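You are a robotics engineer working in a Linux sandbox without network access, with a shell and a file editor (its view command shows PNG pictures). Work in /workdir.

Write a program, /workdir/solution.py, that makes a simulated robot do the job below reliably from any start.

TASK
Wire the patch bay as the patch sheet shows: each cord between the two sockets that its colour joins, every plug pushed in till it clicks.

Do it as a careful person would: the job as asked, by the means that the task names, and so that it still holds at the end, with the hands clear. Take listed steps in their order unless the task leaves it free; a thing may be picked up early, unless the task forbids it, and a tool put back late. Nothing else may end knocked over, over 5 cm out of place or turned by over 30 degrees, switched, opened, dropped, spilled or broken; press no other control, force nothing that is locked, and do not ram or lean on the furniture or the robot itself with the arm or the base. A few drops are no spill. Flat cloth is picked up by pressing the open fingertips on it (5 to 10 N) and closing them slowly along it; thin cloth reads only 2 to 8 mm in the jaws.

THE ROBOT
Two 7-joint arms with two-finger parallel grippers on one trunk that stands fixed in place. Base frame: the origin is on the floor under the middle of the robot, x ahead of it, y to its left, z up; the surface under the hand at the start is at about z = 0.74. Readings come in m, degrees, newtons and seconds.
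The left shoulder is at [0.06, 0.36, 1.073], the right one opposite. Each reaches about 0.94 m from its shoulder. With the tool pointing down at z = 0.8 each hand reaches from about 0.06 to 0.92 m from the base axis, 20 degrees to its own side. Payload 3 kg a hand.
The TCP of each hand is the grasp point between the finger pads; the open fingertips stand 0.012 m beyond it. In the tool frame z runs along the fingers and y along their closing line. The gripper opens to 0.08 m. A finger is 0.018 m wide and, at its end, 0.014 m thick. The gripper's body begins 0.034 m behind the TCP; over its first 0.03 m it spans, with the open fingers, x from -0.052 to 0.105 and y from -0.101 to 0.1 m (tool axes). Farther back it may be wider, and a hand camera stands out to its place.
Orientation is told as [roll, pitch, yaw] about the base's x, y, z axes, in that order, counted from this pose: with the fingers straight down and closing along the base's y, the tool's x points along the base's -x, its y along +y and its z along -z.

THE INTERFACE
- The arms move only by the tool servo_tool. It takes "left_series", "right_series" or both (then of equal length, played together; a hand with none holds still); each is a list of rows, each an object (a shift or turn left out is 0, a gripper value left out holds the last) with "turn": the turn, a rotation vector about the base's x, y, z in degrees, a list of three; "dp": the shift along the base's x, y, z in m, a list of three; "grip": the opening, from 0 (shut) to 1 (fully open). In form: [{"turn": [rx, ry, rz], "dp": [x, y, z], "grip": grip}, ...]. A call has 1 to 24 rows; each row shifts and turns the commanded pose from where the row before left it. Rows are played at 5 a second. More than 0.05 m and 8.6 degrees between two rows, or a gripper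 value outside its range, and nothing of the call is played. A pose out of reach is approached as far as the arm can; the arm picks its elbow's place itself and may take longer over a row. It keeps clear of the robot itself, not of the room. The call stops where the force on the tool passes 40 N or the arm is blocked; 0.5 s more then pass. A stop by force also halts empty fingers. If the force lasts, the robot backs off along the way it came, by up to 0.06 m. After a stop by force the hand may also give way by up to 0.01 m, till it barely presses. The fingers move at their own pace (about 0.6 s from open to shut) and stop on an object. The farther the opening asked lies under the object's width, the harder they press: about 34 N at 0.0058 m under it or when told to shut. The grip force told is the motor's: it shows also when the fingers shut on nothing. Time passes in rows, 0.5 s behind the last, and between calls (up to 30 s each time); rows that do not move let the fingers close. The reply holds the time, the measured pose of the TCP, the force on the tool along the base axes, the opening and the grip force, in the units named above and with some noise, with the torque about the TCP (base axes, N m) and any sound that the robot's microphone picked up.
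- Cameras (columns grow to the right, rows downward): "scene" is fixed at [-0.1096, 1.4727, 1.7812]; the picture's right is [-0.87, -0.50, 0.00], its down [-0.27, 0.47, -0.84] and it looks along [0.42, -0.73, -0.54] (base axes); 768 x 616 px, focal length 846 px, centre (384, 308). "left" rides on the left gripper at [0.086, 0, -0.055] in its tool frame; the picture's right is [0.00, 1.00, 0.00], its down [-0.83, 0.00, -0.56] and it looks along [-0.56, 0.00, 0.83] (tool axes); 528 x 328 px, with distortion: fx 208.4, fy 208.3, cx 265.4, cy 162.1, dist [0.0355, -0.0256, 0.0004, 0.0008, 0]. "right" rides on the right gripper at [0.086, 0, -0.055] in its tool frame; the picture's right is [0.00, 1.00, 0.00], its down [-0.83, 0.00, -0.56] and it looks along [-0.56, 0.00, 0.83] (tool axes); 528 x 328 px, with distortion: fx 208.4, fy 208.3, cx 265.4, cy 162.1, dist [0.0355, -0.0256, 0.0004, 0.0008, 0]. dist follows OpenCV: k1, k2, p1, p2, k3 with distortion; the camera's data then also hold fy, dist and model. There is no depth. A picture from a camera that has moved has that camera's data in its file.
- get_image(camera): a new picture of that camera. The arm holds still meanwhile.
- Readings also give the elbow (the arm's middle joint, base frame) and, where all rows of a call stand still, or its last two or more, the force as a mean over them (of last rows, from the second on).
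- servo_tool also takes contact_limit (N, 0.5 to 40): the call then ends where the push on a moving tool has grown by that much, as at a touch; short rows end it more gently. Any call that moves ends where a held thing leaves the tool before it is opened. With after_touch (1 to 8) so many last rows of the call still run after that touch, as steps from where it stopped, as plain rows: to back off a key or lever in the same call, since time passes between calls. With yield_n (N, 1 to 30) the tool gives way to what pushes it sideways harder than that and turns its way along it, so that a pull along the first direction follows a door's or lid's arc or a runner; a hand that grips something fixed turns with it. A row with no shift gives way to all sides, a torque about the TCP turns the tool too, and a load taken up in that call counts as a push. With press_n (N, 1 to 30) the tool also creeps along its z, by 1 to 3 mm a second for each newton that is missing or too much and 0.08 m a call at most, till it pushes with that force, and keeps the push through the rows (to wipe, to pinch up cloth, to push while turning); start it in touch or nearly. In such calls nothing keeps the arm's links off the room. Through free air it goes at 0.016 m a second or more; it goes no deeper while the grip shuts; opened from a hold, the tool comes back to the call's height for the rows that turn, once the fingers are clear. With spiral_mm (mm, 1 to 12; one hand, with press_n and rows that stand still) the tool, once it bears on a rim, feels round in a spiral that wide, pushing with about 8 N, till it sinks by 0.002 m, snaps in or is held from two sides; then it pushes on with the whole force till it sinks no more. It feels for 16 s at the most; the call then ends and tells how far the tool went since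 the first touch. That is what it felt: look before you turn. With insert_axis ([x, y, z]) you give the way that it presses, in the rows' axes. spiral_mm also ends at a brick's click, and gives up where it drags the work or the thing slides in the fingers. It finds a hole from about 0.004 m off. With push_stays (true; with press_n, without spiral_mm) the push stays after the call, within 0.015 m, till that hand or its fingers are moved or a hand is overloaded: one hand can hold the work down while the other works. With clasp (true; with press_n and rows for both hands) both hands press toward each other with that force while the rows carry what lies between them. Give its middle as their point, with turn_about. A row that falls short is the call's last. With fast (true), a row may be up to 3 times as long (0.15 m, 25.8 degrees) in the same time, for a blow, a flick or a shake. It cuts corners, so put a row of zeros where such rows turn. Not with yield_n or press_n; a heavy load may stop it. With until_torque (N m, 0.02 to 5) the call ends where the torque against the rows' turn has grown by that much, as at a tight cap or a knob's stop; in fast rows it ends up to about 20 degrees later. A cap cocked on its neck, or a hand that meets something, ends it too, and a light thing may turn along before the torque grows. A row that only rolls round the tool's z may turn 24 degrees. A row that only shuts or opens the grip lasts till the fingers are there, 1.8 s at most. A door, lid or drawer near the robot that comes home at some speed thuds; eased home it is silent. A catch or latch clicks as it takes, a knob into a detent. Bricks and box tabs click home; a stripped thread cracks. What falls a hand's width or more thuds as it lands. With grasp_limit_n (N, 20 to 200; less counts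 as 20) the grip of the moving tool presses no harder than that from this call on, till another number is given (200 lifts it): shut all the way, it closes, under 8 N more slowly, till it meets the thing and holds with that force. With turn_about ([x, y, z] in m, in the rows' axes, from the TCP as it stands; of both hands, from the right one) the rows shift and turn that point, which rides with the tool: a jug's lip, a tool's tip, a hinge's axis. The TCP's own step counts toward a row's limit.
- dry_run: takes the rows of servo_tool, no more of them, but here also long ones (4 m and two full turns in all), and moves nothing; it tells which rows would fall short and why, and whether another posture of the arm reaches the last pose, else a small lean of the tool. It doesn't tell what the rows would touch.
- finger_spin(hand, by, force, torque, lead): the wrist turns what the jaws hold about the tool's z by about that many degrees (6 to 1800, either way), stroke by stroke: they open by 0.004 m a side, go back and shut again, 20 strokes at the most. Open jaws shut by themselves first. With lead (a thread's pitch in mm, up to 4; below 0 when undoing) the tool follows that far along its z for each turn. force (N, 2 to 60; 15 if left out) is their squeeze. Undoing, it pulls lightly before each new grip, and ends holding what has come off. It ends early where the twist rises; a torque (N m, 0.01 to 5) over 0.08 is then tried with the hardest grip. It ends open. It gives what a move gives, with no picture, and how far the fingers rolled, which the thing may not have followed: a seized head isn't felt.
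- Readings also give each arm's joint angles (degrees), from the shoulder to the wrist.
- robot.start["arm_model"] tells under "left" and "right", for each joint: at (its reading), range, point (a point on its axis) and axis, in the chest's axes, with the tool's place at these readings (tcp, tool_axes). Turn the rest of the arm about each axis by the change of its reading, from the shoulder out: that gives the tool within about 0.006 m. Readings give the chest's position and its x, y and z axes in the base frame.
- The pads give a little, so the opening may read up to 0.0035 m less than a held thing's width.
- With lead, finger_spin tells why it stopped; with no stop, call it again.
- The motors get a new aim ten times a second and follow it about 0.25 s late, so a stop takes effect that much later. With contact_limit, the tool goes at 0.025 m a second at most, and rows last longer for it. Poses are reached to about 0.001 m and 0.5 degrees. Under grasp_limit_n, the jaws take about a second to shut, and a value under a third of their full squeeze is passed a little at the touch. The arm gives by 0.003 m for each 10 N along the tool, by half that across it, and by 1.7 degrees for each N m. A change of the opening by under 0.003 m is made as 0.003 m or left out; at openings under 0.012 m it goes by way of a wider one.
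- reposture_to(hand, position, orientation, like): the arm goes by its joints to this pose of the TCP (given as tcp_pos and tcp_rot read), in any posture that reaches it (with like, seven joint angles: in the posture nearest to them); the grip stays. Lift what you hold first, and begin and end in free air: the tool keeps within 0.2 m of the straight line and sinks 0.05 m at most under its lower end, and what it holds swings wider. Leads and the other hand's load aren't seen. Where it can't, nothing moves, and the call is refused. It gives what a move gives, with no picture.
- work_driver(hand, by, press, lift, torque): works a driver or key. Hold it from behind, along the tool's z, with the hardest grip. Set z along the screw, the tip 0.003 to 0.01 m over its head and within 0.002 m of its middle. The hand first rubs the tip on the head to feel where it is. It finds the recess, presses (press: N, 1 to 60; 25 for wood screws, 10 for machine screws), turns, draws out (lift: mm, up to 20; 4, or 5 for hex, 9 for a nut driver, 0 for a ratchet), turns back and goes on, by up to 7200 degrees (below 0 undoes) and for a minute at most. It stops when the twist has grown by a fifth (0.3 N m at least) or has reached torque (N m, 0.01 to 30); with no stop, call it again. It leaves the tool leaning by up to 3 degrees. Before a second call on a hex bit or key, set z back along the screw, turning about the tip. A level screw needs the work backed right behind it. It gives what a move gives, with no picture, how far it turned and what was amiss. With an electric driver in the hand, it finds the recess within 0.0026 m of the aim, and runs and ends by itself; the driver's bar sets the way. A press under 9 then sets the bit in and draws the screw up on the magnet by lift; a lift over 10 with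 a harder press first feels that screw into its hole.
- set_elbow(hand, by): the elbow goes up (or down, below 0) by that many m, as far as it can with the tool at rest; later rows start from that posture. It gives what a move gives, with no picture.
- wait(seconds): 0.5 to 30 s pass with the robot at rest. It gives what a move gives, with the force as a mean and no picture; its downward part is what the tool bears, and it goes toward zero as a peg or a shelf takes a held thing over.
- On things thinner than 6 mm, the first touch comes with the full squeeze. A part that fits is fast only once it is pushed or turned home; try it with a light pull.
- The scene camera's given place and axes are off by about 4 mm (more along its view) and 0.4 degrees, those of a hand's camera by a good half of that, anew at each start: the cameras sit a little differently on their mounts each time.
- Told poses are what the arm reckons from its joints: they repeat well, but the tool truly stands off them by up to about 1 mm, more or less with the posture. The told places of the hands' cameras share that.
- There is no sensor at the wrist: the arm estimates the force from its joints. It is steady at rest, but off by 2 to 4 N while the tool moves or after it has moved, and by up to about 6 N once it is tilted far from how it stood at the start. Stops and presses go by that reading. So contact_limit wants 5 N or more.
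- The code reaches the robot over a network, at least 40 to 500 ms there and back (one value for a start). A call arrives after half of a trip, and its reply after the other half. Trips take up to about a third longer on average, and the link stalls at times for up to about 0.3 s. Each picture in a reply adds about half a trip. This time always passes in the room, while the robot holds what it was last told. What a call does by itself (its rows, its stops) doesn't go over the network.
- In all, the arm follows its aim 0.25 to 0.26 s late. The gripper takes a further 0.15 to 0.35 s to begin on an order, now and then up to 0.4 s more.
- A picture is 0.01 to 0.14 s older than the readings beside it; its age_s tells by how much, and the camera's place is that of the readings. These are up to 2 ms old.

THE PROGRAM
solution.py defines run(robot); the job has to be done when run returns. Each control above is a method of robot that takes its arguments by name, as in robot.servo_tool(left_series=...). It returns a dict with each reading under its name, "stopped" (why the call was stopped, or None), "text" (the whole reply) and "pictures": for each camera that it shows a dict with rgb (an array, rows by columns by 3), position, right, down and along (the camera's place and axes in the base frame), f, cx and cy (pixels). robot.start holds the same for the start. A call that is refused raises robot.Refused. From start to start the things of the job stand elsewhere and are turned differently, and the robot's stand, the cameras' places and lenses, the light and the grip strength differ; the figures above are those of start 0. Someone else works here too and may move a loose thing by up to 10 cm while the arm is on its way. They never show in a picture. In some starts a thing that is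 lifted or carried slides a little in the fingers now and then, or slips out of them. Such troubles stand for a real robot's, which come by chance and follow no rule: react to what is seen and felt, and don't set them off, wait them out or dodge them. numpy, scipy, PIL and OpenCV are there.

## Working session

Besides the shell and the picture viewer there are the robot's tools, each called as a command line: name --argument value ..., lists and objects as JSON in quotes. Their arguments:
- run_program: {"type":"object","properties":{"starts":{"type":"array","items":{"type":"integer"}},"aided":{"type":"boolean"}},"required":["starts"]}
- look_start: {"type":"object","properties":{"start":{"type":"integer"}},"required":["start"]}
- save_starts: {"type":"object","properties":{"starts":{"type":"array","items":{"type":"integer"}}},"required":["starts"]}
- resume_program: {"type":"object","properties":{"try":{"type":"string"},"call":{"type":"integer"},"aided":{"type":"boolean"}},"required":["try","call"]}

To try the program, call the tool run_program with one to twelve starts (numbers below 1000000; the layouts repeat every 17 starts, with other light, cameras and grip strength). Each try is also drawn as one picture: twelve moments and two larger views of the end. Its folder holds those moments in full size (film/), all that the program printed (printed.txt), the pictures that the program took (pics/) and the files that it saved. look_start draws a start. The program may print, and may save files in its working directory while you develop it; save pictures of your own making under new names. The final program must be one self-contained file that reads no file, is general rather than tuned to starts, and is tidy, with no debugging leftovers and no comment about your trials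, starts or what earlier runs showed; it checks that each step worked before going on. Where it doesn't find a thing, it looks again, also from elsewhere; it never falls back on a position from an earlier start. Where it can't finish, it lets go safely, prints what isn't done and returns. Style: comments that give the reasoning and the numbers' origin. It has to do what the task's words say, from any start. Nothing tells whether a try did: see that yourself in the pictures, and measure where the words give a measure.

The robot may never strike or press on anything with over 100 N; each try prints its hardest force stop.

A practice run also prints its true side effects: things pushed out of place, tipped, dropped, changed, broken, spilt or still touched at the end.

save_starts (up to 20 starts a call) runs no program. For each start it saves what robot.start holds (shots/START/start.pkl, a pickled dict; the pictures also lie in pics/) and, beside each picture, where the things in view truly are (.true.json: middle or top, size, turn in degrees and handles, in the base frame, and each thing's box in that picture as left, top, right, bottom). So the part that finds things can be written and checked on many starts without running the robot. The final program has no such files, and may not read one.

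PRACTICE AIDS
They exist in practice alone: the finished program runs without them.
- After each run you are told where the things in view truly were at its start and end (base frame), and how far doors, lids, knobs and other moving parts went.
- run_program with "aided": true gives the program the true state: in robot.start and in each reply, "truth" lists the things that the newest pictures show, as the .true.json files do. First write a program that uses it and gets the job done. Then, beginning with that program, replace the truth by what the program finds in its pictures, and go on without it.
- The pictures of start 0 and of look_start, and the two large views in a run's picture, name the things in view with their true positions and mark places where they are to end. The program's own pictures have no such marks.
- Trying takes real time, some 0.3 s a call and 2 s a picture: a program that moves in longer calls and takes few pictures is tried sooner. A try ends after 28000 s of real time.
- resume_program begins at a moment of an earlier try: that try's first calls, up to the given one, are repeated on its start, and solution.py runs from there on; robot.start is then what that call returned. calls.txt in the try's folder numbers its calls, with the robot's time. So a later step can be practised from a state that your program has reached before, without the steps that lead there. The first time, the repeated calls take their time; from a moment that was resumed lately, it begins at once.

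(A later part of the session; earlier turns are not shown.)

```bash
cd /workdir && ls runs | tail -20; cat dev/data.py dev/n.sh dev/lv.py dev/a3.py; for d in runs/018* runs/019*; do echo $d; cut -c1-200 $d/printed.txt | head -70; done
```

```text
014_start3
015_start0
016_start0
016_start11
016_start13
016_start3
017_start17
017_start18
017_start19
017_start20
017_start21
017_start22
017_start23
017_start24
017_start25
017_start26
017_start27
017_start28
018_start21
019_start21
import pickle,glob,os,sys
import numpy as np, cv2
np.set_printoptions(precision=4,suppress=True,linewidth=170)
def source(upto='99'):
    g={}
    exec(compile(''.join(open(f).read() for f in sorted(glob.glob('/workdir/src/*.py')) if os.path.basename(f)[:2]<=upto),'sol','exec'),g); return g
from scipy.spatial.transform import Rotation
def survey(s,G):
    d=glob.glob(f'/workdir/runs/00[67]_start{s}')[0]; out=[]
    st=pickle.load(open(f'/workdir/shots/{s}/start.pkl','rb'))
    for f in sorted(glob.glob(d+'/shot*.pkl')):
        p=pickle.load(open(f,'rb')); h=p['cam']
        v0=G['View'](st['pictures'][h],h,st,np.zeros(6)); v=G['View'](p,h,st,np.zeros(6))
        T=v.axes.T@v0.axes@v0.tool; t=v.place+v.axes.T@v0.axes@(v0.tcp-v0.place)
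        rd={h+'_tcp_pos':t,h+'_tcp_rot':Rotation.from_matrix(T@G['FINGERS_DOWN']).as_euler('xyz',degrees=True),h+'_gripper_width':0.08}
        v=G['View'](p,h,rd,np.zeros(6)); v.tag=p['tag']; v.truth=p['read']['truth']; out.append(v)
    return out
def save(name,rgb): cv2.imwrite('/workdir/v/'+name+'.png',np.clip(rgb,0,255).astype(np.uint8)[:,:,::-1])
def tile(ims,cols):
    ims=list(ims)
    while len(ims)%cols: ims.append(np.zeros_like(ims[0]))
    return np.vstack([np.hstack(ims[i:i+cols]) for i in range(0,len(ims),cols)])
class Log:
    """calls[i] = (name, args, reply) numbered as in notes.txt; tags[i] = tag dict of picture i"""
    def __init__(s,run):
        s.dir=glob.glob(f'/workdir/runs/{run}*')[0]; s.calls=[]; s.tags={}
        with open(s.dir+'/log.pkl','rb') as f:
            while True:
                try: c=pickle.load(f)
                except Exception: break
                if c[0]=='tag': s.tags[len(s.calls)-1]=c[1]
                else: s.calls.append(c)
    def pic(s,i):
        c,p=next(iter(s.calls[i][2]['pictures'].items())); return c,dict(p,rgb=cv2.imdecode(p['rgb'],1))
    def pics(s,a=1,b=10**6): return [i for i in range(max(a,1),min(b+1,len(s.calls))) if s.calls[i][0]=='get_image']
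    def reading(s,i):
        while 'left_tcp_pos' not in s.calls[i][2]: i-=1
        return s.calls[i][2]
    def view(s,i,G,mounts=None):
        c,p=s.pic(i); return G['View'](p,c,s.reading(i),mounts[c] if mounts else np.zeros(6))
    def job(s,G):
        """replay the survey"""
        class Fake:
            start=s.calls[0][2]; Refused=KeyError; n=0
            def __getattr__(f,name):
                def call(**k):
                    f.n+=1; nm,a,r=s.calls[f.n]
                    assert nm==name,(f.n,nm,name)
                    return dict(r,pictures={c:dict(p,rgb=cv2.imdecode(p['rgb'],1)) for c,p in r['pictures'].items()})
                return call
            def tag(f,*a): pass
        j=G['Job'](Fake()); j.survey(); return j
#!/bin/bash
# n.sh run [from] [count]: condensed notes
grep -v "stop/sound.*force on the tool changed" /workdir/runs/$1*/notes.txt | sed -E 's/stopped in row [0-9]+ \((left|right) hand\): //; s/the force on the tool changed by as much as was asked; the commanded pose now lies on the row.s line, as far along as the tool got/TOUCH/; s/it sank and bears again, or is held from two sides; the commanded pose is now the measured one/SANK/; s/; the commanded pose is now the measured one//; s/(0\.[0-9]{3})[0-9]/\1/g; s/ -?0\.000/ 0/g; s/\b0\.([0-9])/.\1/g; s/true-mine mm //' | awk -v a=${2:-0} '{n=substr($1,2)+0; if (n>=a) print}' | grep -vE "${4:-XXXX}" | head -${3:-60} | cut -c1-230
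# lv.py run i,j,k|a-b cols [scale]
from data import *
L=Log(sys.argv[1]); idx=[]
for t in sys.argv[2].split(','):
    idx+=L.pics(*map(int,t.split('-'))) if '-' in t else [min(L.pics(),key=lambda i:abs(i-int(t)+0.1))]
k=float(sys.argv[4]) if len(sys.argv)>4 else 1; ims=[]
for i in idx:
    c,p=L.pic(i); im=p['rgb']
    if c=='scene':
        q=(np.array([float(os.environ.get("X",0.62)),L.reading(i)['left_tcp_pos'][1]*0+float(os.environ.get('Y',0)),float(os.environ.get("Z",0.85))])-p['position']); u=p['cx']+p['f']*q@p['right']/(q@p['along']); v=p['cy']+p['f']*q@p['down']/(q@p['along'])
        z=p['f']/(q@p['along'])*0.75/528
        im=cv2.warpAffine(im,np.array([[z,0,u-264*z],[0,z,v-164*z]]),(528,328),flags=cv2.WARP_INVERSE_MAP|cv2.INTER_CUBIC)
    im=np.clip(im*(135/np.percentile(im,60)),0,255).astype(np.uint8) if np.percentile(im,60)<110 and np.percentile(im,60)>60 else im
    im=cv2.resize(im,None,fx=k,fy=k,interpolation=cv2.INTER_CUBIC if k>1 else cv2.INTER_AREA)
    cv2.putText(im,f"{i} {c} {L.tags.get(i,{}).get('tag','')}",(5,18),0,0.6,(255,255,0),2); ims.append(im)
save('m',tile(ims,int(sys.argv[3])))
from data import *
import re
# all insertions
ok=0; rows=[]
for run in sys.argv[1:]:
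    N=open(glob.glob(f'runs/{run}*')[0]+'/notes.txt').read().split('\n')
    for j,l in enumerate(N):
        w=l.split()
        if len(w)>3 and w[2]=='plan':
            s=f"{run[-2:]} {w[0]} {w[3][:3]} {w[6][0]}{'bf'[int(w[4][1])]} {float(w[8]):.0f}{'r' if w[9]=='True' else ''}"; ev=[]
            for x in N[j+1:]:
                v=x.split()
                if len(v)<3 or v[2] in('plan','pick','hanging','examine','real'): break
                num=lambda:np.array(re.search(r'\[(.*?)\]',x)[1].split(),float)
                if v[2]=='true': ev.append(('H' if v[3]=='hover' else 'T')+'%d,%d,%d/%s'%(*np.round(num()),v[-2]))
                elif v[2]=='peck': ev.append('k%.0f'%(float(v[4])*1e3))
                elif v[2]=='press': ev.append('P%s:%.0f'%(v[3],num()[2]*1e3)+('!' if 'snap' in x else '')+('(slid)' if 'slid' in x else '(drag)' if 'drag' in x else '(left)' if 'left the' in x else ''))
                elif v[2]=='grip' and not .0115<float(v[3])<.0145: ev.append('g%.1f'%(float(v[3])*1e3))
                elif v[2]=='PRINT': ev.append('FAIL '+' '.join(v[5:])[:30]); break
                elif v[2]=='stop/sound' and 'changed' not in x and 'left the tool' not in x: ev.append('<'+v[-1]+'>')
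            e=' '.join(ev)
            if re.fullmatch(r'(H\S+ )?k\d+ P26:\S+!( FAIL.*wired.*)?',e): ok+=1; rows.append(e)
            else: print(s,e)
print('plain',ok,' '.join(sorted(re.search(r'k(\d+)',e)[1] for e in rows)))
runs/018_start21
limit 60 24.5 hand  -0.1   0.1  38.9 rot [0. 0. 0.] F [0.4 1.9 1.6] plug [ -5.5  -0.3 -20.4] tilt 2 yaw -157.0 w 13.3 
limit 200 24.2 hand  -0.1   0.1  38.9 rot [0. 0. 0.] F [0.3 2.  1.7] plug [ -5.5  -0.3 -20.4] tilt 2 yaw -157.0 w 13.3 
peck 0 0 6 hand  -0.0   0.1  32.6 | hand   0.2  -0.0  28.4 rot [0. 0. 0.] F [-1.2  2.   3.4] plug [ -4.9   0.1 -19.9] tilt 2 yaw -157.0 w 13.3  STOP 125.2
peck -1 0 6 hand  -1.2   0.1  33.9 | hand  -1.3   0.5  28.9 rot [0. 0. 0.] F [-0.5  0.3  4.4] plug [ -4.7   0.1 -20.4] tilt 2 yaw -157.0 w 13.3  STOP 129.9
peck 1 0 6 hand   1.8   0.0  32.5 | hand   1.8  -0.1  19.9 rot [ 0.1  0.1 -0.1] F [-0.9  2.9  3.7] plug [ -5.2  -0.3 -19.4] tilt 2 yaw -157.0 w 13.3  STOP 135.3
peck -2 0 6 hand  -1.8   0.4  32.5 | hand  -2.2   0.5  28.7 rot [0. 0. 0.] F [-0.3  1.2  3.9] plug [ -5.2   0.7 -20.2] tilt 1 yaw -157.0 w 13.3  STOP 140.8
peck 2 0 6 hand   1.9   0.1  33.6 | hand   1.6   0.1  19.1 rot [-0.2 -0.2  0.3] F [-1.2  2.2  4.7] plug [ -5.4   0.4 -19.6] tilt 1 yaw -156.0 w 13.3   146.7
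peck -3 0 6 hand  -2.7   0.2  33.9 | hand  -2.9   0.4  29.0 rot [ 0.4  0.1 -0.1] F [-0.3  2.3  4.8] plug [ -5.4   0.4 -19.5] tilt 1 yaw -157.0 w 13.3  STOP 151.3
peck 3 0 6 hand   3.4  -0.1  32.8 | hand   2.4   0.2  18.9 rot [ 0.1 -0.3 -0.1] F [-0.2  1.2  5.2] plug [ -5.2   0.6 -19.4] tilt 2 yaw -157.0 w 13.3  STOP 156.6
peck -4 0 6 hand  -4.3  -0.1  33.0 | hand  -4.2  -0.1  28.8 rot [-0.1 -0.1 -0.2] F [0.5 1.8 4.1] plug [ -5.9   0.1 -19.3] tilt 3 yaw -157.0 w 13.3  STOP 161.8
peck 4 0 6 hand   4.2   0.1  32.9 | hand   3.5   0.0  27.0 rot [-0.1 -0.3 -0.3] F [-1.2  1.3  2.2] plug [ -5.9  -0.1 -21.5] tilt 3 yaw -157.0 w 13.3  STOP 166.7
peck -5 0 6 hand  -5.1  -0.4  32.8 | hand  -5.8  -0.3  28.6 rot [-0.3 -0.2  0.3] F [-0.1  2.2  2.4] plug [ -6.1  -0.5 -21.1] tilt 4 yaw -157.0 w 13.3  STOP 171.6
peck 5 0 6 hand   5.0   0.1  32.8 | hand   4.5   0.0  21.5 rot [-0.1 -0.1  0.1] F [-1.   0.3  4.4] plug [ -6.1   0.3 -21. ] tilt 5 yaw -157.0 w 13.3  STOP 176.3
peck 0 -1 6 hand   0.2  -0.9  33.3 | hand   0.5  -1.9  30.3 rot [-0.  -0.1  0.1] F [-0.5  1.8  4.1] plug [ -6.6   0.3 -21.8] tilt 5 yaw -157.0 w 13.3  STOP 181.2
peck 0 1 6 hand  -0.1   0.5  33.6 | hand  -0.3   1.4  30.4 rot [-0.  -0.   0.3] F [-1.3  2.7  3.2] plug [ -6.1   0.2 -21.9] tilt 5 yaw -157.0 w 13.3  STOP 185.7
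peck 0 -2 6 hand  -0.8  -2.1  33.1 | hand  -0.6  -1.9  30.2 rot [-0.  -0.   0.3] F [-0.7  2.6  3.5] plug [ -6.5  -0.1 -21.7] tilt 5 yaw -157.0 w 13.3  STOP 190.1
peck 0 2 6 hand  -0.5   1.4  33.2 | hand   0.6   1.7  30.4 rot [-0.  -0.  -0.2] F [-0.7  2.5  3.2] plug [ -6.1   0.3 -21.9] tilt 5 yaw -157.0 w 13.3  STOP 194.4
peck 0 -3 6 hand   0.1  -3.4  33.0 | hand  -0.2  -3.5  30.4 rot [-0.  -0.  -0.2] F [0.  0.9 3.3] plug [ -6.5   0.6 -21.9] tilt 5 yaw -157.0 w 13.3  STOP 198.9
peck 0 3 6 hand   0.1   2.7  33.3 | hand   0.3   2.6  30.5 rot [-0.  -0.3 -0.1] F [0.3 1.3 4.3] plug [ -6.2   0.3 -22. ] tilt 5 yaw -157.0 w 13.3  STOP 203.4
peck 0 0 12 hand   0.5   0.9  32.5 | hand   0.4   0.3  30.5 rot [ 0.1  0.2 -0. ] F [-0.9  2.4  2.8] plug [ -6.4   0.4 -22. ] tilt 5 yaw -157.0 w 13.3  STOP 207.9
peck -2 0 12 hand  -2.0   0.4  33.1 | hand  -1.7   0.3  30.4 rot [-0.2  0.3 -0.2] F [-0.6  1.8  3.1] plug [ -6.5   0.5 -21.9] tilt 5 yaw -157.0 w 13.3  STOP 212.6
peck 2 0 12 hand   2.5  -0.4  32.3 | hand   3.2  -0.2  29.8 rot [-0.4  0.2 -0.2] F [-0.3  2.4  3.3] plug [ -6.1   1.1 -21.3] tilt 5 yaw -157.0 w 13.3  STOP 217.3
peck -3 0 12 hand  -3.4   0.0  32.5 | hand  -3.0   0.1  30.3 rot [0.2 0.2 0.1] F [-1.   3.2  2.9] plug [ -6.2   0.3 -21.8] tilt 5 yaw -157.0 w 13.3  STOP 221.9
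peck 3 0 12 hand   3.3   0.3  33.3 | hand   2.5   0.4  30.1 rot [-0.   0.2  0. ] F [-0.1  3.5  4.2] plug [ -6.3   0.1 -21.6] tilt 5 yaw -157.0 w 13.3  STOP 226.5
peck -4 0 12 hand  -4.1   0.0  32.6 | hand  -5.2  -0.7  27.3 rot [-0.2  0.3 -0.1] F [-0.7 -0.5  4.3] plug [ -5.8   0.3 -21.8] tilt 5 yaw -157.0 w 13.3  STOP 231.4
peck 4 0 12 hand   4.1   0.1  33.3 | hand   4.0  -0.7  20.6 rot [-0.1  0.2  0. ] F [-1.6  4.2 11.4] plug [ -6.5   0.7 -21.1] tilt 4 yaw -157.0 w 13.3   236.8
peck 0 -1 12 hand   0.5  -0.9  32.8 | hand  -0.1  -1.3  30.3 rot [ 0.1  0.3 -0.1] F [-0.6  2.1  3.8] plug [ -6.5   0.7 -21.8] tilt 4 yaw -157.0 w 13.3  STOP 241.6
peck 0 1 12 hand   0.7   0.9  32.9 | hand   0.2   0.7  30.2 rot [-0. -0. -0.] F [0.1 2.5 3.1] plug [ -5.3   0.3 -21.7] tilt 4 yaw -157.0 w 13.3  STOP 246.2
peck 0 -2 12 hand   0.7  -2.3  33.1 | hand   0.8  -2.6  30.3 rot [0. 0. 0.] F [0.4 1.4 2.5] plug [ -5.6   0.5 -21.8] tilt 4 yaw -157.0 w 13.3  STOP 250.8
peck 0 2 12 hand  -0.4   2.2  33.2 | hand   0.2   2.0  30.5 rot [0. 0. 0.] F [0.4 1.9 2.2] plug [ -6.1   0.8 -22. ] tilt 4 yaw -157.0 w 13.3  STOP 255.4
peck 0 -3 12 hand  -0.2  -3.1  33.1 | hand   0.2  -3.7  30.2 rot [ 0.4  0.1 -0.1] F [-1.9  2.   3. ] plug [ -5.6   0.3 -21.7] tilt 4 yaw -157.0 w 13.3  STOP 259.3
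peck 0 3 12 hand  -0.7   2.7  33.0 | hand  -0.5   2.6  30.2 rot [ 0.4  0.1 -0.1] F [-0.5  2.   2.8] plug [ -5.3   0.3 -21.7] tilt 3 yaw -157.0 w 13.3  STOP 263.9
peck -7 0 6 hand  -7.2   0.1  34.0 | hand  -7.5   0.1  27.2 rot [ 0.1  0.2 -0.3] F [-0.4  0.8  3.5] plug [ -6.1   0.6 -21.7] tilt 4 yaw -157.0 w 13.3  STOP 268.9
peck -9 0 6 hand  -8.3  -0.3  33.0 | hand  -8.6  -0.6  27.2 rot [ 0.   0.1 -0.2] F [0.2 1.2 5.6] plug [ -5.6   0.1 -21.7] tilt 4 yaw -157.0 w 13.3  STOP 273.6
peck 0 0 6 hand  -0.2  -0.2  33.1 | hand  -0.4  -0.2  30.2 rot [-0.3  0.2  0.1] F [-0.4  1.   3.7] plug [ -5.6   0.8 -21.7] tilt 4 yaw -157.0 w 13.3  STOP 278.3
hand   0.1  -0.9  23.8 rot [-0.4  0.2 -0.3] F [-6.7  6.8 29.4] plug [ -5.7   0.7 -15.3] tilt 5 yaw -157.0 w 13.4 
push 0 hand   0.2  -0.9  23.8 rot [-0.4  0.  -0.2] F [-5.8  6.9 31.6] plug [ -5.8   0.6 -15.3] tilt 5 yaw -157.0 w 13.4  None
push 1 hand   0.4  -0.8  19.9 rot [-0.2  0.1 -0.3] F [-6.4  6.2 26.2] plug [ -6.1   0.5 -11.4] tilt 5 yaw -157.0 w 13.4  None
push 2 hand   0.4  -0.8  19.9 rot [-0.3  0.  -0.2] F [-5.5  6.  28.2] plug [ -6.1   0.5 -11.4] tilt 5 yaw -157.0 w 13.4  None
push 3 hand   0.5  -1.0  19.8 rot [-0.4  0.  -0.2] F [-5.9  6.5 32.7] plug [ -6.1   0.7 -11.3] tilt 5 yaw -157.0 w 13.4  None
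push 4 hand   0.5  -1.0  18.1 rot [-0.3  0.  -0.2] F [-5.7  7.1 32.8] plug [-6.1  0.7 -9.6] tilt 5 yaw -157.0 w 13.5  None
push 5 hand   0.7  -0.8  16.5 rot [-0.4  0.1 -0.2] F [-6.7  8.  33.4] plug [-6.3  0.5 -8. ] tilt 6 yaw -157.0 w 13.4  None
push 6 hand   0.5  -0.3  13.5 rot [-0.3  0.  -0.2] F [-4.8  7.6 30.2] plug [-5.2  0.5 -5. ] tilt 5 yaw -157.0 w 13.4  None
push 7 hand   0.5  -0.8  13.4 rot [-0.4  0.2 -0.3] F [-6.8  8.3 33.7] plug [-5.2  0.9 -4.9] tilt 5 yaw -157.0 w 13.5  None
push 8 hand   1.0  -0.3   9.4 rot [-0.3  0.  -0.2] F [-6.5  6.8 28.2] plug [-5.7  0.4 -0.9] tilt 6 yaw -158.0 w 13.4  None
push 9 hand   1.0  -0.7   9.4 rot [-0.4  0.1 -0.2] F [-7.1  7.1 30.1] plug [-5.3 -0.2 -0.9] tilt 6 yaw -158.0 w 13.4  None
push 10 hand   1.0  -0.7   9.4 rot [-0.5  0.  -0.2] F [-6.4  7.1 34.6] plug [-5.3 -0.2 -0.9] tilt 6 yaw -158.0 w 13.4  None
push 11 hand   1.4  -0.6   5.4 rot [-0.4 -0.1 -0.1] F [-4.1  7.1 26.6] plug [-4.8  0.2  3.1] tilt 7 yaw -158.0 w 13.4  None
push 12 hand   1.5  -1.0   5.3 rot [-0.5 -0.1 -0.2] F [-4.5  8.2 31.2] plug [-4.9  0.6  3.2] tilt 7 yaw -158.0 w 13.4  None
push 13 hand   1.4  -1.7   1.0 rot [-0.3 -0.3 -0.1] F [-3.5  6.7 23.5] plug [-4.4  0.4  7.5] tilt 9 yaw -159.0 w 13.3  None
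hand   1.5  -1.6   1.0 rot [-0.3 -0.3 -0.1] F [-1.3  2.2  3.6] plug [-6.8  0.4 -0.5] tilt 3 yaw 122.0 w 24.3 
runs/019_start21
```

```bash
cd /workdir && python dev/a3.py runs/017_* 2>&1 | cut -c1-220 | head -130
```

```text
Traceback (most recent call last):
  File "/workdir/dev/a3.py", line 6, in <module>
    N=open(glob.glob(f'runs/{run}*')[0]+'/notes.txt').read().split('\n')
           ~~~~~~~~~~~~~~~~~~~~~~~~~^^^
IndexError: list index out of range
```

```bash
cd /workdir && python dev/a3.py $(ls runs | grep 017_) 2>&1 | cut -c1-220 | head -130; ls runs/019*; cut -c1-200 runs/019*/notes.txt | head -60
```

```text
17 #84 gre lb -66r H-1,0,0/2 k11 T-1,0,-1/0 P26:-13!
17 #99 gre rf -74 H-3,1,-1/1 k26 P9:-11 T-8,0,1/2 P26:-20!
17 #254 blu lf -74 H0,-1,1/1 k12 P26:-2 T-4,0,1/1 P30:-11!
17 #306 whi rb -66r H1,1,1/1 k12 T-1,0,1/1 P26:-12!
18 #61 gre lb -66r H-1,0,-1/2 k11 T-1,-1,-1/1 P26:-13!
18 #142 blu rb -66r H1,0,-1/1 k12 T0,0,4/1 P26:-2 T-2,0,0/0 P30:-11! <None> <pop> <thud>
18 #245 gre lb -46 H-1,0,1/1 k11 P26:-3 T-5,0,-3/1 P30:-11!
18 #307 whi rb -66r H-4,0,-1/1 k11 T-4,0,-1/0 P26:-16!
18 #498 ora lf -74 H-1,0,1/0 k11 P26:-3 T-6,-1,0/1 P30:-11!
19 #62 gre lb -66r H-1,0,-1/1 k12 T-1,0,0/1 P26:-13!
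19 #122 blu rb -66r H1,0,0/1 k12 T-1,0,-1/1 P26:-12!
19 #137 blu lf -74 H-2,0,0/1 k27 P9:-4 k23 P9:-2 k22 P9:-6 g0.0 T12,-2,-16/80 FAIL the left hand missed the blue 
19 #244 whi rb -66r H-2,0,0/1 k12 T-4,0,2/2 P26:-14!
19 #304 yel lb -66r k25 P9:-18 P26:-11!
21 #60 gre lb -66r H0,0,2/2 k12 T-1,0,-1/1 P26:-12!
21 #119 blu rb -66r H-1,0,0/2 k11 T0,0,1/1 P26:-3 T0,0,-1/1 P30:-1 P30:-10!
21 #140 blu lf -74 H-2,-1,-2/6 k27 P9:-8 k19 P9:-26 g7.9 FAIL the left hand missed the blue 
21 #186 blu rb -46 H0,0,0/0 k12 P26:-2 T0,-1,0/1 P30:-6 P30:-5!
21 #268 whi rb -66r H-2,0,0/1 k11 T0,0,0/1 P26:-3 T-1,1,-1/1 P30:-5 P30:-6!
21 #289 whi lf -74 H0,0,-2/4 k29 P9:-7 k22 P9:-10 g0.0 FAIL the left hand missed the white
21 #588 ora rb -58 H-1,0,-2/3 k28 P9:-5 k22 P9:-9 g0.0 FAIL the right hand missed the oran
21 #657 ora rb -58 H-1,0,-2/4 k28 P9:-5 k23 P9:-6 g0.0 FAIL the right hand missed the oran
22 #63 gre lb -66r H-1,-1,0/1 k12 T0,0,1/0 P26:-13!
22 #81 gre rf -74 H-2,0,-1/0 k25 P9:-16 T-1,0,-2/1 P26:-0 T-2,0,-1/1 P30:-11!
22 #135 blu rb -66r H-4,0,4/1 k24 P9:-19 T-5,0,1/1 P26:-11!
22 #194 whi rb -58 H-2,0,1/1 k23 P9:-15 T-2,-1,0/1 P26:-11!
22 #210 whi lf -66 H3,0,-1/2 k14 P26:-2 T2,1,-2/0 P30:-10!
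22 #261 yel lb -58r k24 P9:-9 P26:-20!
22 #348 red rf -74 H-2,0,-1/1 k25 P9:-17 T-2,0,-1/0 P26:-11!
22 #412 ora rb -66 H0,0,0/0 k27 P9:-17 T0,0,0/1 P26:-2 T0,0,0/1 P30:-10!
22 #434 ora lf -74 H-1,1,0/0 k26 P9:-17 T-1,1,0/0 P26:-11!
23 #62 gre lb -66r H-4,0,0/2 k11 T-3,0,1/2 P26:-15!
23 #146 blu rb -66r H2,0,0/5 k30 P9:-5 k25 P9:-9 g15.5 T-14,1,1/11 FAIL the right hand missed the blue
23 #210 blu rb -66r H0,0,1/2 k12 T-2,1,-1/1 P26:-12!
23 #226 blu lf -74 H-2,0,-2/2 k27 P9:-6 k21 P9:-8 g0.0 T14,-4,-15/90 FAIL the left hand missed the blue 
23 #283 blu lf -66 H1,0,-11/6 k27 P9:-4 k23 P9:-28 g0.0 FAIL the left hand missed the blue 
23 #341 blu lf -58 H0,0,-2/1 k28 P9:-5 k23 P9:-4 k19 P9:-15 g0.0 FAIL the left hand missed the blue 
23 #449 whi rb -66r H-1,0,0/1 k11 T-2,0,1/1 P26:-14!
23 #509 yel lb -66r k11 P26:-3 P30:-11!
23 #575 red lb -66 H0,0,-2/5 k29 P9:-11 T-7,1,0/2 P26:-20!
23 #651 ora lf -74 H-2,0,0/0 k11 P26:-4 T-1,0,0/1 P30:-1 P30:-6 FAIL the orange plug did not click.
23 #716 ora rb -46 H1,0,2/0 k12 P26:-2 T-3,0,2/1 P30:-11!
24 #152 gre lb -58 H0,-1,1/1 k26 P9:-15 T-1,0,0/1 P26:-4 T-1,-1,0/1 P30:-8!
25 #113 gre lb -66r H-1,0,1/1 k11 T-3,0,1/1 P26:-7 T0,0,0/1 P30:-6!
25 #292 blu rb -66r H0,0,-4/3 k18 P9:-6 T-1,0,-2/3 P26:-0 T0,0,-2/1 P30:-12!
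25 #313 blu lf -66 H-2,0,0/1 k15 P26:-7 T-6,0,4/2 P30:-11!
25 #364 whi rb -66r H-2,0,-1/1 k11 T-3,0,0/1 P26:-14!
25 #490 red lb -66 H-2,0,0/2 k25 P9:-6 k24 P9:-0 k27 P9:-19 T-1,0,1/0 P26:-11!
25 #515 red rf -58 H-4,0,-1/0 k30 P9:-8 k25 P9:-4 k25 P9:-9 <None> g14.7 T-7,-1,4/1 P26:-24! FAIL the red plug slipped out of th
26 #166 blu lf -58 H0,0,0/3 k28 P9:-11 T-7,0,0/2 P26:-21!
26 #212 whi rb -66r H-2,-1,2/1 k12 T-3,1,-1/1 P26:-14!
26 #229 whi lf -74 H1,0,-2/5 k30 P9:-5 k25 P9:-6 g0.0 T12,-13,-8/79 FAIL the left hand missed the white
27 #60 gre lb -66r H0,0,3/6 k29 P9:-3 k26 P9:-8 T-8,0,2/2 P26:-21!
27 #179 blu lf -74 H-1,0,-3/9 k23 P9:-7 g0.0 FAIL the left hand missed the blue 
27 #222 blu rb -46 H4,0,1/4 k20 P9:-6 T1,0,0/1 P26:-2 T0,0,0/1 P30:-10!
27 #314 whi rb -66r H-2,0,1/2 k12 T-2,0,1/2 P26:-14!
27 #329 whi lf -58 H-6,0,-4/4 k23 P9:-5 g0.0 T10,-12,-7/81 FAIL the left hand missed the white
27 #374 whi rb -46 H5,0,-8/15 k30 P9:-9 k19 P9:-33 g0.0 T8,0,-17/80 FAIL the right hand missed the whit
27 #413 whi rb -58 H0,0,1/2 k28 P9:-18 T0,-1,0/1 P26:-2 T-1,-1,0/1 P30:-11!
27 #435 whi lf -58 H-2,0,-3/1 k26 P9:-18 T-3,0,0/1 P26:-11!
27 #547 red lb -66 H-1,0,-1/2 k28 P9:-18 T-1,0,2/1 P26:-13!
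27 #565 red rf -74 H-1,1,-1/0 k12 P26:-10 g15.1 T4,0,-1/1 P30:14 FAIL the red plug slipped out of th
28 #65 gre lb -58r H0,1,-1/1 k11 T0,0,1/0 P26:-12!
28 #80 gre rf -74 H0,0,-1/0 k12 P26:-2 T-1,0,0/0 P30:-10!
28 #131 blu rb -58r H0,0,0/0 k17 T-4,-1,-1/2 P26:-17!
28 #269 yel rf -74 k29 P9:-5 k24 P9:-1 k26 P9:-6 k21 P9:-2 k21 P9:-5 g0.0 FAIL the right hand missed the yell
28 #385 yel lb -58r k28 P9:-11 P26:-20!
28 #404 yel rf -58 H1,-1,-4/4 k30 P9:-13 P26:-6 P30:-10!
28 #483 red rf -74 H0,0,-1/1 k11 P26:-2 T-1,0,0/1 P30:-1 P30:-2 FAIL the red plug did not click.
28 #531 red lb -46 H1,0,-1/1 k12 P26:-2 T2,1,0/1 P30:-10!
plain 64 10 10 10 10 10 10 11 11 11 11 11 11 11 11 11 11 11 11 11 11 11 11 11 11 11 11 11 11 11 11 11 11 11 12 12 12 12 12 12 12 12 12 12 12 12 12 12 12 12 12 12 12 12 12 12 12 12 13 13 13 13 13 13 14
calls.txt
film
film.png
o.txt
printed.txt
solution.pycut: 'runs/019*/notes.txt': No such file or directory
```

```bash
cd /workdir && cut -c1-170 runs/019*/o.txt | head -70; tail -45 runs/019*/solution.py
```

```text
in t123 hand   2.2  -0.2  12.0 rot [-18.5   7.9  -0. ] F [-2.4  1.9  8.6] M [0.26, 0.04, 0.39] plug z 12 tilt 2 w 13.3  
open t125 hand   2.2  -0.1  12.0 rot [-18.3   7.8   0.1] F [-0.8  1.3  3.8] M [0.2, -0.02, 0.44] plug z 12 tilt 2 w 21.2  
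shut t129 hand  -1.1  -0.0   8.6 rot [-0.2 -0.2 -0.2] F [0.3 1.9 2.5] M [0.1, 0.02, 0.19] plug z 12 tilt 2 w 13.4  
 push 0 t130 hand  -1.0  -0.1   8.6 rot [-0.1 -0.1 -0.3] F [-1.7  2.9  9. ] M [0.08, 0.12, 0.19] plug z 12 tilt 2 w 13.4  
 push 1 t131 hand  -1.1  -0.2   8.2 rot [-0.1 -0.1 -0.3] F [-2.9  3.1 12.5] M [0.12, 0.15, 0.19] plug z 11 tilt 2 w 13.4  
 push 2 t133 hand  -1.0  -0.3   7.9 rot [-0.1 -0.1 -0.3] F [-3.5  3.4 14.7] M [0.17, 0.17, 0.18] plug z 11 tilt 2 w 13.4  
 push 3 t134 hand  -1.1  -0.4   7.0 rot [-0.1 -0.1 -0.3] F [-4.5  3.7 18.5] M [0.19, 0.21, 0.16] plug z 10 tilt 2 w 13.4  
 push 4 t135 hand  -1.4  -0.7   6.3 rot [-0.1 -0.1 -0.3] F [-5.4  4.  21.2] M [0.24, 0.2, 0.17] plug z 10 tilt 2 w 13.4  
 push 5 t137 hand  -1.6  -0.3   1.0 rot [-0.1 -0.3 -0.2] F [-3.1  1.6 14.1] M [-0.01, 0.01, 0.12] plug z 4 tilt 2 w 13.4  
 push 6 t138 hand  -1.7  -0.4  -1.0 rot [-0.2 -0.2 -0.2] F [-3.5  0.9 13.9] M [0.07, -0.11, 0.28] plug z 2 tilt 2 w 13.4  
 push 7 t139 hand  -1.6  -0.4  -3.6 rot [-0.2 -0.2 -0.3] F [-3.2  0.2 12. ] M [-0.03, -0.05, 0.24] plug z 0 tilt 2 w 13.4 snap 
open t141 hand  -1.7  -0.4  -3.6 rot [-0.1 -0.2 -0.2] F [-0.9  0.8  2.2] M [-0.02, -0.11, 0.24] plug z 0 tilt 1 w 21.5  
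shut t144 hand  -0.1   0.5  -4.9 rot [ 0.   0.1 -0.1] F [ 2.8 -0.1  2.6] M [-0.01, 0.0, 0.11] plug z 0 tilt 1 w 13.4  
 pull 0 t145 hand  -0.2   0.5  -4.9 rot [ 0.1  0.1 -0. ] F [ 3.7 -0.1 -4.2] M [0.0, -0.03, 0.12] plug z 0 tilt 1 w 13.4  
 pull 1 t146 hand  -0.2   0.4  -3.3 rot [ 0.1  0.1 -0. ] F [ 4.6  0.2 -7.3] M [-0.12, -0.14, -0.06] plug z 1 tilt 1 w 13.4  
 pull 2 t148 hand  -0.2   0.5  -0.2 rot [ 0.1  0.1 -0.1] F [ 3.5  0.2 -8.5] M [-0.09, -0.19, -0.06] plug z 4 tilt 1 w 13.4  
 pull 3 t149 hand  -0.2   0.6   2.7 rot [ 0.1  0.1 -0.1] F [ 3.  -0.9 -7.9] M [0.01, -0.1, -0.17] plug z 7 tilt 1 w 13.4  
 pull 4 t150 hand  -0.1   0.5   9.3 rot [ 0.1  0.2 -0.1] F [-0.2  1.9 -1.1] M [-0.35, -0.09, 0.09] plug z 14 tilt 1 w 13.4  
 pull 5 t152 hand  -0.3   0.5  11.8 rot [ 0.1  0.2 -0.1] F [ 0.1  2.8 -2.7] M [-0.29, 0.0, -0.05] plug z 17 tilt 1 w 13.4  
 pull 6 t153 hand  -0.1  -0.0  16.1 rot [-0.   0.2 -0.1] F [-0.2  1.3 -0.5] M [-0.05, 0.3, 0.18] plug z 21 tilt 1 w 13.4 pop 
back t155 hand  -0.1  -0.0   9.6 rot [ 0.1  0.2 -0.1] F [-1.   2.5  5.2] M [-0.04, -0.07, 0.09] plug z 14 tilt 1 w 13.4  
open t156 hand  -0.6   0.4   8.1 rot [ 0.1  0.1 -0.1] F [-1.   1.2  2. ] M [-0.02, -0.09, 0.28] plug z 14 tilt 1 w 21.5  
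shut t159 hand  -0.6   1.0   9.5 rot [-0.  -0.1 -0.1] F [2.3 0.1 1.7] M [-0.13, -0.13, 0.01] plug z 14 tilt 1 w 13.4  
 push 0 t160 hand  -0.5   0.9   7.9 rot [-0.1 -0.1 -0.1] F [1.9 0.4 5.5] M [-0.11, -0.18, 0.14] plug z 12 tilt 1 w 13.4  
 push 1 t161 hand  -0.4   0.8   6.7 rot [-0.1 -0.  -0.1] F [1.4 1.4 9.6] M [-0.13, -0.11, 0.1] plug z 11 tilt 1 w 13.4  
 push 2 t163 hand  -0.5   0.6   5.5 rot [-0.1 -0.  -0.1] F [ 0.2  1.6 13.8] M [-0.12, -0.12, 0.03] plug z 10 tilt 1 w 13.4  
 push 3 t164 hand  -0.6   0.3   4.4 rot [-0.2  0.1 -0.2] F [-0.7  2.3 18.6] M [0.03, 0.02, 0.15] plug z 9 tilt 1 w 13.4  
 push 4 t165 hand  -0.4   0.1  -1.7 rot [-0.1 -0.  -0.1] F [ 1.6  1.2 11.4] M [-0.04, -0.05, -0.02] plug z 3 tilt 1 w 13.4  
 push 5 t167 hand  -0.5   0.3  -4.3 rot [-0.2 -0.2 -0.1] F [ 2.6  0.2 11.5] M [-0.18, -0.13, 0.15] plug z 0 tilt 1 w 13.4 snap 
open t169 hand  -0.5   0.3  -4.4 rot [-0.2 -0.2 -0.1] F [-0.2  1.4  2.9] M [-0.1, -0.01, 0.14] plug z 0 tilt 1 w 21.5  
shut t171 hand  -0.5   0.5  -4.1 rot [ 0.4 -0.  -0. ] F [2.6 2.  2.4] M [-0.11, -0.11, 0.12] plug z 0 tilt 1 w 13.4  
 pull 0 t172 hand  -0.5   0.5  -4.1 rot [ 0.4 -0.1  0. ] F [ 4.6  0.8 -2.6] M [-0.1, -0.18, 0.1] plug z 0 tilt 1 w 13.4  
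 pull 1 t173 hand  -0.7   0.6  -2.9 rot [ 0.5 -0.2  0.1] F [ 5.2 -0.1 -7.6] M [-0.02, -0.12, -0.07] plug z 2 tilt 1 w 13.4  
 pull 2 t175 hand  -0.8   0.9   1.0 rot [ 0.5 -0.2  0. ] F [ 4.8 -0.5 -6.6] M [-0.07, -0.2, 0.11] plug z 5 tilt 1 w 13.4  
 pull 3 t176 hand  -0.7   0.8   3.4 rot [ 0.5 -0.2  0. ] F [ 4.8 -0.7 -8. ] M [-0.15, -0.31, 0.05] plug z 8 tilt 1 w 13.4  
 pull 4 t177 hand  -0.5   0.7   9.0 rot [ 0.4 -0.2 -0. ] F [ 2.9 -0.3 -2.5] M [-0.27, -0.17, 0.02] plug z 13 tilt 1 w 13.4  
 pull 5 t179 hand  -0.5   0.9  12.1 rot [ 0.4 -0.2 -0. ] F [ 2.4 -0.2 -1.9] M [-0.15, -0.17, 0.01] plug z 16 tilt 1 w 13.4  
 pull 6 t180 hand  -0.6   1.1  16.7 rot [ 0.3 -0.1  0. ] F [2.  0.8 1.4] M [-0.28, 0.14, 0.09] plug z 21 tilt 1 w 13.4 pop 
back t182 hand  -0.6   0.3   9.4 rot [0.1 0.  0. ] F [-0.8  4.3  4.1] M [0.05, 0.18, 0.22] plug z 14 tilt 1 w 13.4  
open t184 hand  -1.6   0.5   8.1 rot [ 0.1 -0.   0.1] F [-0.6  2.3  3.1] M [0.04, -0.03, 0.27] plug z 14 tilt 1 w 21.5  
shut t186 hand  -0.0  -1.0   9.1 rot [0.6 2.2 0.1] F [2.7 0.3 1.3] M [-0.05, -0.06, 0.08] plug z 14 tilt 2 w 13.5  
 push 0 t188 hand  -0.2  -1.2   7.8 rot [0.7 2.3 0.1] F [1.9 0.9 4.9] M [-0.06, -0.01, 0.14] plug z 12 tilt 2 w 13.5  
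 push 1 t189 hand  -0.1  -1.0   7.3 rot [0.5 2.1 0.2] F [1.8 0.4 9.3] M [-0.11, -0.1, 0.13] plug z 11 tilt 2 w 13.4  
 push 2 t190 hand  -0.0  -1.0   6.2 rot [0.6 2.1 0.1] F [ 0.9  0.4 15. ] M [-0.06, -0.16, 0.26] plug z 10 tilt 2 w 13.4  
 push 3 t192 hand  -0.1  -1.1   5.2 rot [ 0.5  2.1 -0. ] F [-1.2  1.2 21.6] M [-0.05, -0.14, 0.27] plug z 10 tilt 2 w 13.4  
 push 4 t193 hand  -0.0  -1.2   4.7 rot [0.5 2.  0. ] F [-3.   2.  26.2] M [-0.03, -0.13, 0.25] plug z 9 tilt 2 w 13.4  
 push 5 t194 hand  -0.5  -1.0  -2.2 rot [0.6 2.  0. ] F [-0.7  0.4 16.9] M [0.14, -0.39, 0.14] plug z 2 tilt 2 w 13.4  
 push 6 t196 hand  -0.4  -1.0  -4.8 rot [0.6 2.1 0.1] F [-0.1  0.3 19.1] M [0.17, -0.23, 0.24] plug z 0 tilt 2 w 13.4 snap 
open t198 hand  -0.4  -1.0  -4.8 rot [0.5 1.9 0. ] F [0.1 0.9 4. ] M [0.21, -0.04, 0.25] plug z 0 tilt 1 w 21.5  
shut t200 hand  -0.8   0.2  -7.7 rot [0.2 0.6 0.2] F [ 4.1 -1.1  2.8] M [0.0, -0.28, -0.11] plug z 0 tilt 1 w 13.4  
 pull 0 t201 hand  -0.8   0.1  -7.7 rot [0.3 0.6 0.2] F [ 3.9 -1.1 -2.4] M [0.0, -0.3, -0.11] plug z 0 tilt 1 w 13.4  
 pull 1 t203 hand  -0.9   0.3  -5.3 rot [0.3 0.5 0.3] F [ 5.1 -1.7 -6.8] M [0.05, -0.36, 0.09] plug z 2 tilt 1 w 13.4  
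 pull 2 t204 hand  -0.9   0.3  -2.5 rot [0.2 0.6 0.2] F [ 5.6 -2.  -6.7] M [0.06, -0.21, 0.05] plug z 5 tilt 1 w 13.4  
 pull 3 t205 hand  -0.9   0.5   1.1 rot [0.2 0.6 0.2] F [ 5.1 -0.4 -7.5] M [-0.21, -0.28, 0.0] plug z 8 tilt 1 w 13.4  
 pull 4 t207 hand  -0.7   0.2   6.5 rot [0.2 0.7 0.1] F [ 2.2  0.6 -1.3] M [-0.08, -0.1, 0.12] plug z 14 tilt 1 w 13.4  
 pull 5 t208 hand  -0.7   0.3   9.4 rot [0.2 0.7 0.2] F [ 3.8  1.  -2.6] M [-0.27, 0.01, 0.01] plug z 17 tilt 1 w 13.4  
 pull 6 t209 hand  -0.8   0.5  13.2 rot [0.2 0.7 0.2] F [3.2 0.5 0.3] M [-0.15, -0.05, 0.07] plug z 20 tilt 1 w 13.4 pop 
back t211 hand  -0.6   0.6  10.7 rot [ 0.  -0.  -0.2] F [-0.3  1.3  4.9] M [-0.14, 0.04, 0.11] plug z 18 tilt 1 w 13.4  
open t213 hand  -0.7   0.7   9.7 rot [ 0.5 -0.1 -0.2] F [0.3 1.  2.1] M [-0.01, -0.06, 0.0] plug z 20 tilt 3 w 21.5  
shut t215 hand  -0.1  -0.7   9.1 rot [-0.5  0.1 -0.2] F [-0.4  1.3  3. ] M [0.02, -0.25, 0.14] plug z 20 tilt 3 w 13.4  
one call t217 hand   0.6  -0.7  -0.5 rot [-0.8  0.5 -0.3] F [-5.7  5.1 27.4] M [-0.16, 0.06, 0.19] plug z 11 tilt 3 w 13.4  
t218 hand   0.6  -0.7  -0.7 rot [-0.8  0.5 -0.3] F [-5.9  5.2 27.4] M [-0.16, 0.03, 0.21] plug z 10 tilt 3 w 13.4  

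def angle_between(a, b):
    return np.degrees(np.arccos(np.clip(np.dot(unit(a), unit(b)), -1, 1)))


def grid(*axes):
    return np.stack(np.meshgrid(*axes, indexing="ij"), -1)


def tool_pose(reply, hand):
    axes = Rotation.from_euler("xyz", reply[hand + "_tcp_rot"], degrees=True).as_matrix()
    return np.array(reply[hand + "_tcp_pos"], float), axes @ FINGERS_DOWN
np.set_printoptions(precision=1, suppress=True, linewidth=200)
def run(robot):
    r=[robot.start]; h='left'; out=open('o.txt','w')
    def print(*a): out.write(' '.join(map(str,a))+'\n'); out.flush()
    p0,T0=tool_pose(r[0],h); lean=unit(T0[:,2]*[-1,-1,0]); lat=np.cross(UP,lean); seat=p0-0.039*UP
    T1=tool_axes([67.5,46,0])
    def call(rows,**k):
        r[0]=robot.servo_tool(left_series=rows,**k); return r[0]
    def goto(p,T=T0,step=0.008,**k):
        q,Tq=tool_pose(r[0],h); t=Rotation.from_matrix(T@Tq.T).as_rotvec(degrees=True); n=int(max(1,np.ceil(np.linalg.norm(p-q)/step),np.ceil(np.linalg.norm(t)/3)))
        return call([{'dp':((p-q)/n).tolist(),'turn':(t/n).tolist()}]*n,**k)
    def state():
        q,T=tool_pose(r[0],h); d=(q-seat)*1e3
        t=min((t for t in r[0].get('truth',[]) if t['name']=='green cord plug'),key=lambda t:np.linalg.norm(t['centre']-q),default=None)
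        return 't%.0f hand %5.1f %5.1f %5.1f rot %s F %s M %s plug z %s tilt %s w %.1f %s %s'%(r[0]['time'],d@lean,d@lat,d[2],Rotation.from_matrix(T@T1.T).as_rotvec(degrees=True),np.array(r[0][h+'_wrist_force']),r[0][h+'_moment'],t and round((t['centre'][2]-.796)*1e3),t and t['tilt'],r[0][h+'_gripper_width']*1e3,r[0].get('heard') or '',(r[0]['stopped'] or '')[:60])
    goto(seat+0.002*lean+0.033*UP); goto(seat+0.002*lean+0.010*UP,step=0.002,contact_limit=8); print('in',state())
    base=np.array([0.6395,0.0248,0.8248])
    def regrip(shift=np.zeros(3),T=T1):
        call([{'grip':0.021/0.08}]); print('open',state()); goto(base+shift,T); call([{'grip':0}]); print('shut',state())
    def push(n,step):
        for k in range(n):
            call([{'dp':[0,0,-step]},{},{}]); print(' push',k,state())
            if r[0].get('heard') or r[0]['stopped']: break
    def pull():
        regrip(-0.01*UP)
        for k in range(8):
            call([{'dp':[0,0,0.003]},{},{}]); print(' pull',k,state())
            if r[0].get('heard') or r[0]['stopped']: break
        goto(base+0.004*UP,T1); goto(base,T1,step=0.002,contact_limit=8); print('back',state())
    regrip(); push(14,0.002); pull()
    regrip(0.0015*lat); push(10,0.003); pull()
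    regrip(T=turn(lean,3)@T1); push(10,0.003); pull()
    regrip(); call([{'dp':[0,0,-0.003]}]*7); print('one call',state()); call([{}]*2); print(state())
```

```bash
cd /workdir && bash dev/n.sh 017_start28 265 22; echo; bash dev/n.sh 017_start18 150 40 "true|grip|peck"; echo; bash dev/n.sh 017_start19 325 24 "true|grip|peck"
```

```text
#269 t587 plan yellow (1, 0) right 158 -74.3 False 1.34
#273 t592 peck 0 .028 (.1, 1.4, 1.4)
#274 t609 press 9 None [-.006 -.004 -.004 2.3 .600 1.8] None
#278 t615 peck .007 .024 (-.3, 1.6, 2)
#279 t632 press 9 None [-.001 -.006 -.001 -1.9 .900 -1.7] None
#282 t637 peck -.007 .026 (-1.3, 1.6, .9)
#283 t655 press 9 None [.005 .006 -.005 -3.0 -1.6 -2.0] None
#287 t661 peck .014 .021 (.6, 2.2, .6)
#288 t679 press 9 None [.002 .004 -.002 -.200 -.300 -.100] None
#291 t685 peck -.014 .021 (-1.6, 1.3, .4)
#292 t702 press 9 None [.002 .001 -.005 .500 -1.6 -.400] None
#295 t708 grip 0
#296 t708 PRINT Trying again: the right hand missed the yellow plug.
#306 t738 grip .014
#308 t742   stop/sound the force on the tool passed its limit at 40 N (the readings are from after the stop) pop
#308 t742 short left [.639 .060 .850 67.5 46.3 .100] [.639 .061 .854 67.5 46.0 0] [2.3 41.1 17.6 98.8 43.0 56.1 54.5]
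#308 t742 PRINT Trying again: the left hand did not arrive (the force on the tool passed its limit at 40 N (the readings are from after the stop)).
#318 t764 hanging (([69.7 71.6 29.4], [-.217 .143 -.965], .729))
#318 t764 hanging (([70.2 74.8 29.1], [-.210 .155 -.965], .718))
#318 t764 take right [159.5 43.5 -7.1] -58 .021 2.33
#324 t778 grip .013
#329 t790 PRINT Trying again: the yellow plug slipped out of the left hand.

#152 t335 press 26 SANK [.000 -.001 -.002 1.3 .800 .500] None
#157 t349 press 30 SANK [.000 0 -.010 -.100 .900 -.900] snap
#159 t354   stop/sound the force on the tool passed its limit at 42 N (the readings are from after the stop) None
#160 t355   stop/sound the force on the tool passed its limit at 43 N (the readings are from after the stop) pop
#161 t359   stop/sound None thud
#162 t361 elbow left .022 [152.8 12.9 -127.6 153.3 5.5 16.4 -158.8] [20.2 -8.1 .665 152.6 -23.0 17.9 -138.1] 0
#162 t361 swing left [152.8 12.9 -127.6 153.3 5.5 16.4 -158.8] [20.2 -8.1 .665 152.6 -23.0 17.9 -138.1]
#164 t366 plan blue (1, 1) left -158 -58 False 1.72
#171 t379 press 26 SANK [-.000 0 -.012 0 .500 -.200] snap
#191 t418 examine True ((1, 5)) ((1, 5))
#191 t418 PRINT The green plug has come out again.
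#195 t430 short left [.728 .155 .949 38.1 44.8 .600] [.730 .154 .943 37.5 46.0 0] [4.1 71.0 11.2 26.2 23.1 113.6 52.1]
#195 t430 PRINT Trying again: the left hand did not arrive (out of reach).
#201 t443 short left [.728 .155 .949 37.7 44.8 .300] [.730 .154 .943 37.5 46.0 0] [2.5 71.8 17.4 25.6 17.7 113.4 53.0]
#201 t443 PRINT Trying again: the left hand did not arrive (out of reach).
#207 t456 short left [.727 .154 .950 37.5 45.1 .100] [.730 .154 .943 37.5 46.0 0] [-1.3 73.1 32.4 26.2 4.9 112.7 55.7]
#207 t456 PRINT Trying again: the left hand did not arrive (out of reach).
#214 t471 short left [.728 .154 .949 37.7 45.1 0] [.730 .154 .943 37.5 46.0 0] [.800 69.5 20.6 30.6 15.4 111.0 53.0]
#214 t471 PRINT Trying again: the left hand did not arrive (out of reach).
#224 t494   stop/sound None pop
#235 t519 hanging (([22.1 10.1 -9.3], [.089 .247 -.964], .629))
#235 t519 hanging (([22.0 9.9 -9.1], [.086 .244 -.965], .63))
#235 t519 take right [129.3 52.5 -25.0] -58 .021 3.52
#245 t544 plan green (0, 3) left 37.5 -46 False 1.48
#250 t567 press 26 None [.002 0 -.002 1.0 .200 1.8] None
#255 t581 press 30 SANK [.000 0 -.010 -.700 .800 -.200] snap
#262 t598 plan green (1, 5) right 165 -58 False 1.1
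#267 t608 press 26 SANK [.000 0 -.018 1.1 -.300 1.7] snap
#276 t627 pick white (.822, .812) [.630 .541 .747] left [-179.9 -16.0 0] -74 .028 2.14
#279 t636 close .793 [.229 .265 0] .879
#295 t669 hanging (([4.4 9.6 -10.9], [-.001 .073 -.997], .772))
#295 t669 hanging (([4.5 9.9 -10.8], [-.001 .081 -.996], .768))
#295 t669 take right [-72.1 70.3 3.2] -66 .018 3.02
#307 t701 plan white (0, 5) right -67.5 -66 True 2.04
#317 t724 press 26 SANK [.000 0 -.015 -.600 .500 -1.2] snap
#323 t738 plan white (1, 7) left -165 -73.9 False 1.25
#328 t753 press 26 SANK [.001 0 -.014 -3.1 3.0 -3.6] snap
#337 t772 pick yellow (.752, .662) [.558 -.268 .747] right [197.9 -16.0 0] -74 .028 4.03
#340 t781 close .727 [.399 2.2 0] .256
#354 t811 hanging (([-8.6 4.3 -8.0], [-.042 .007 -.999], .791))

#327 t674 press 26 SANK [-.000 0 -.013 .700 .500 .800] snap
#336 t690 pick red (.888, .865) [.455 .445 .747] left [-209.8 -16.0 0] -74 .021 20.5
#339 t700 close .751 [.597 -.825 0] .71
#341 t703 down [.003 .001 .012 .015 .400 0]
#341 t703 PRINT Trying again: the fingers met something on their way to the red plug.
#352 t719 pick red (.832, .818) [.443 .424 .747] left [-219.5 -24.0 0] -66 .021 21.6
#355 t728 close .79 [.422 -1.2 0] .038
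#357 t731 down [.001 0 .012 .118 .200 -.500]
#357 t731 PRINT Trying again: the fingers met something on their way to the red plug.
#368 t754 pick red (.832, .822) [.456 .445 .747] left [-209.9 -24.0 0] -66 .021 21.8
#371 t763 close .784 [1.1 -1.6 0] .697
#373 t766 down [.000 0 .013 .133 .100 .199]
#373 t766 PRINT Trying again: the fingers met something on their way to the red plug.
#384 t784 pick red (.841, .828) [.442 .424 .747] left [-219.5 -24.0 0] -66 .021 25.1
#387 t793 close .806 [.823 -1.5 0] .037
#389 t796 down [.000 0 .012 .361 0 -.100]
#389 t796 PRINT Trying again: the fingers met something on their way to the red plug.
#400 t820 pick red (.85, .828) [.456 .444 .747] left [-28.7 20.0 0] 70 .021 24.5
#402 t824 close .749 [1.3 -.072 0] .0093
#404 t827 down [.002 0 .011 .081 -.300 -.199]
#404 t827 PRINT Trying again: the fingers met something on their way to the red plug.
#413 t838 pick red (.834, .821) [.455 .444 .747] left [-28.9 40.0 0] 50 .021 29.6
#415 t842 close .762 [1.6 -.031 0] .311
#417 t845 down [.000 0 .013 .039 .200 .100]
```

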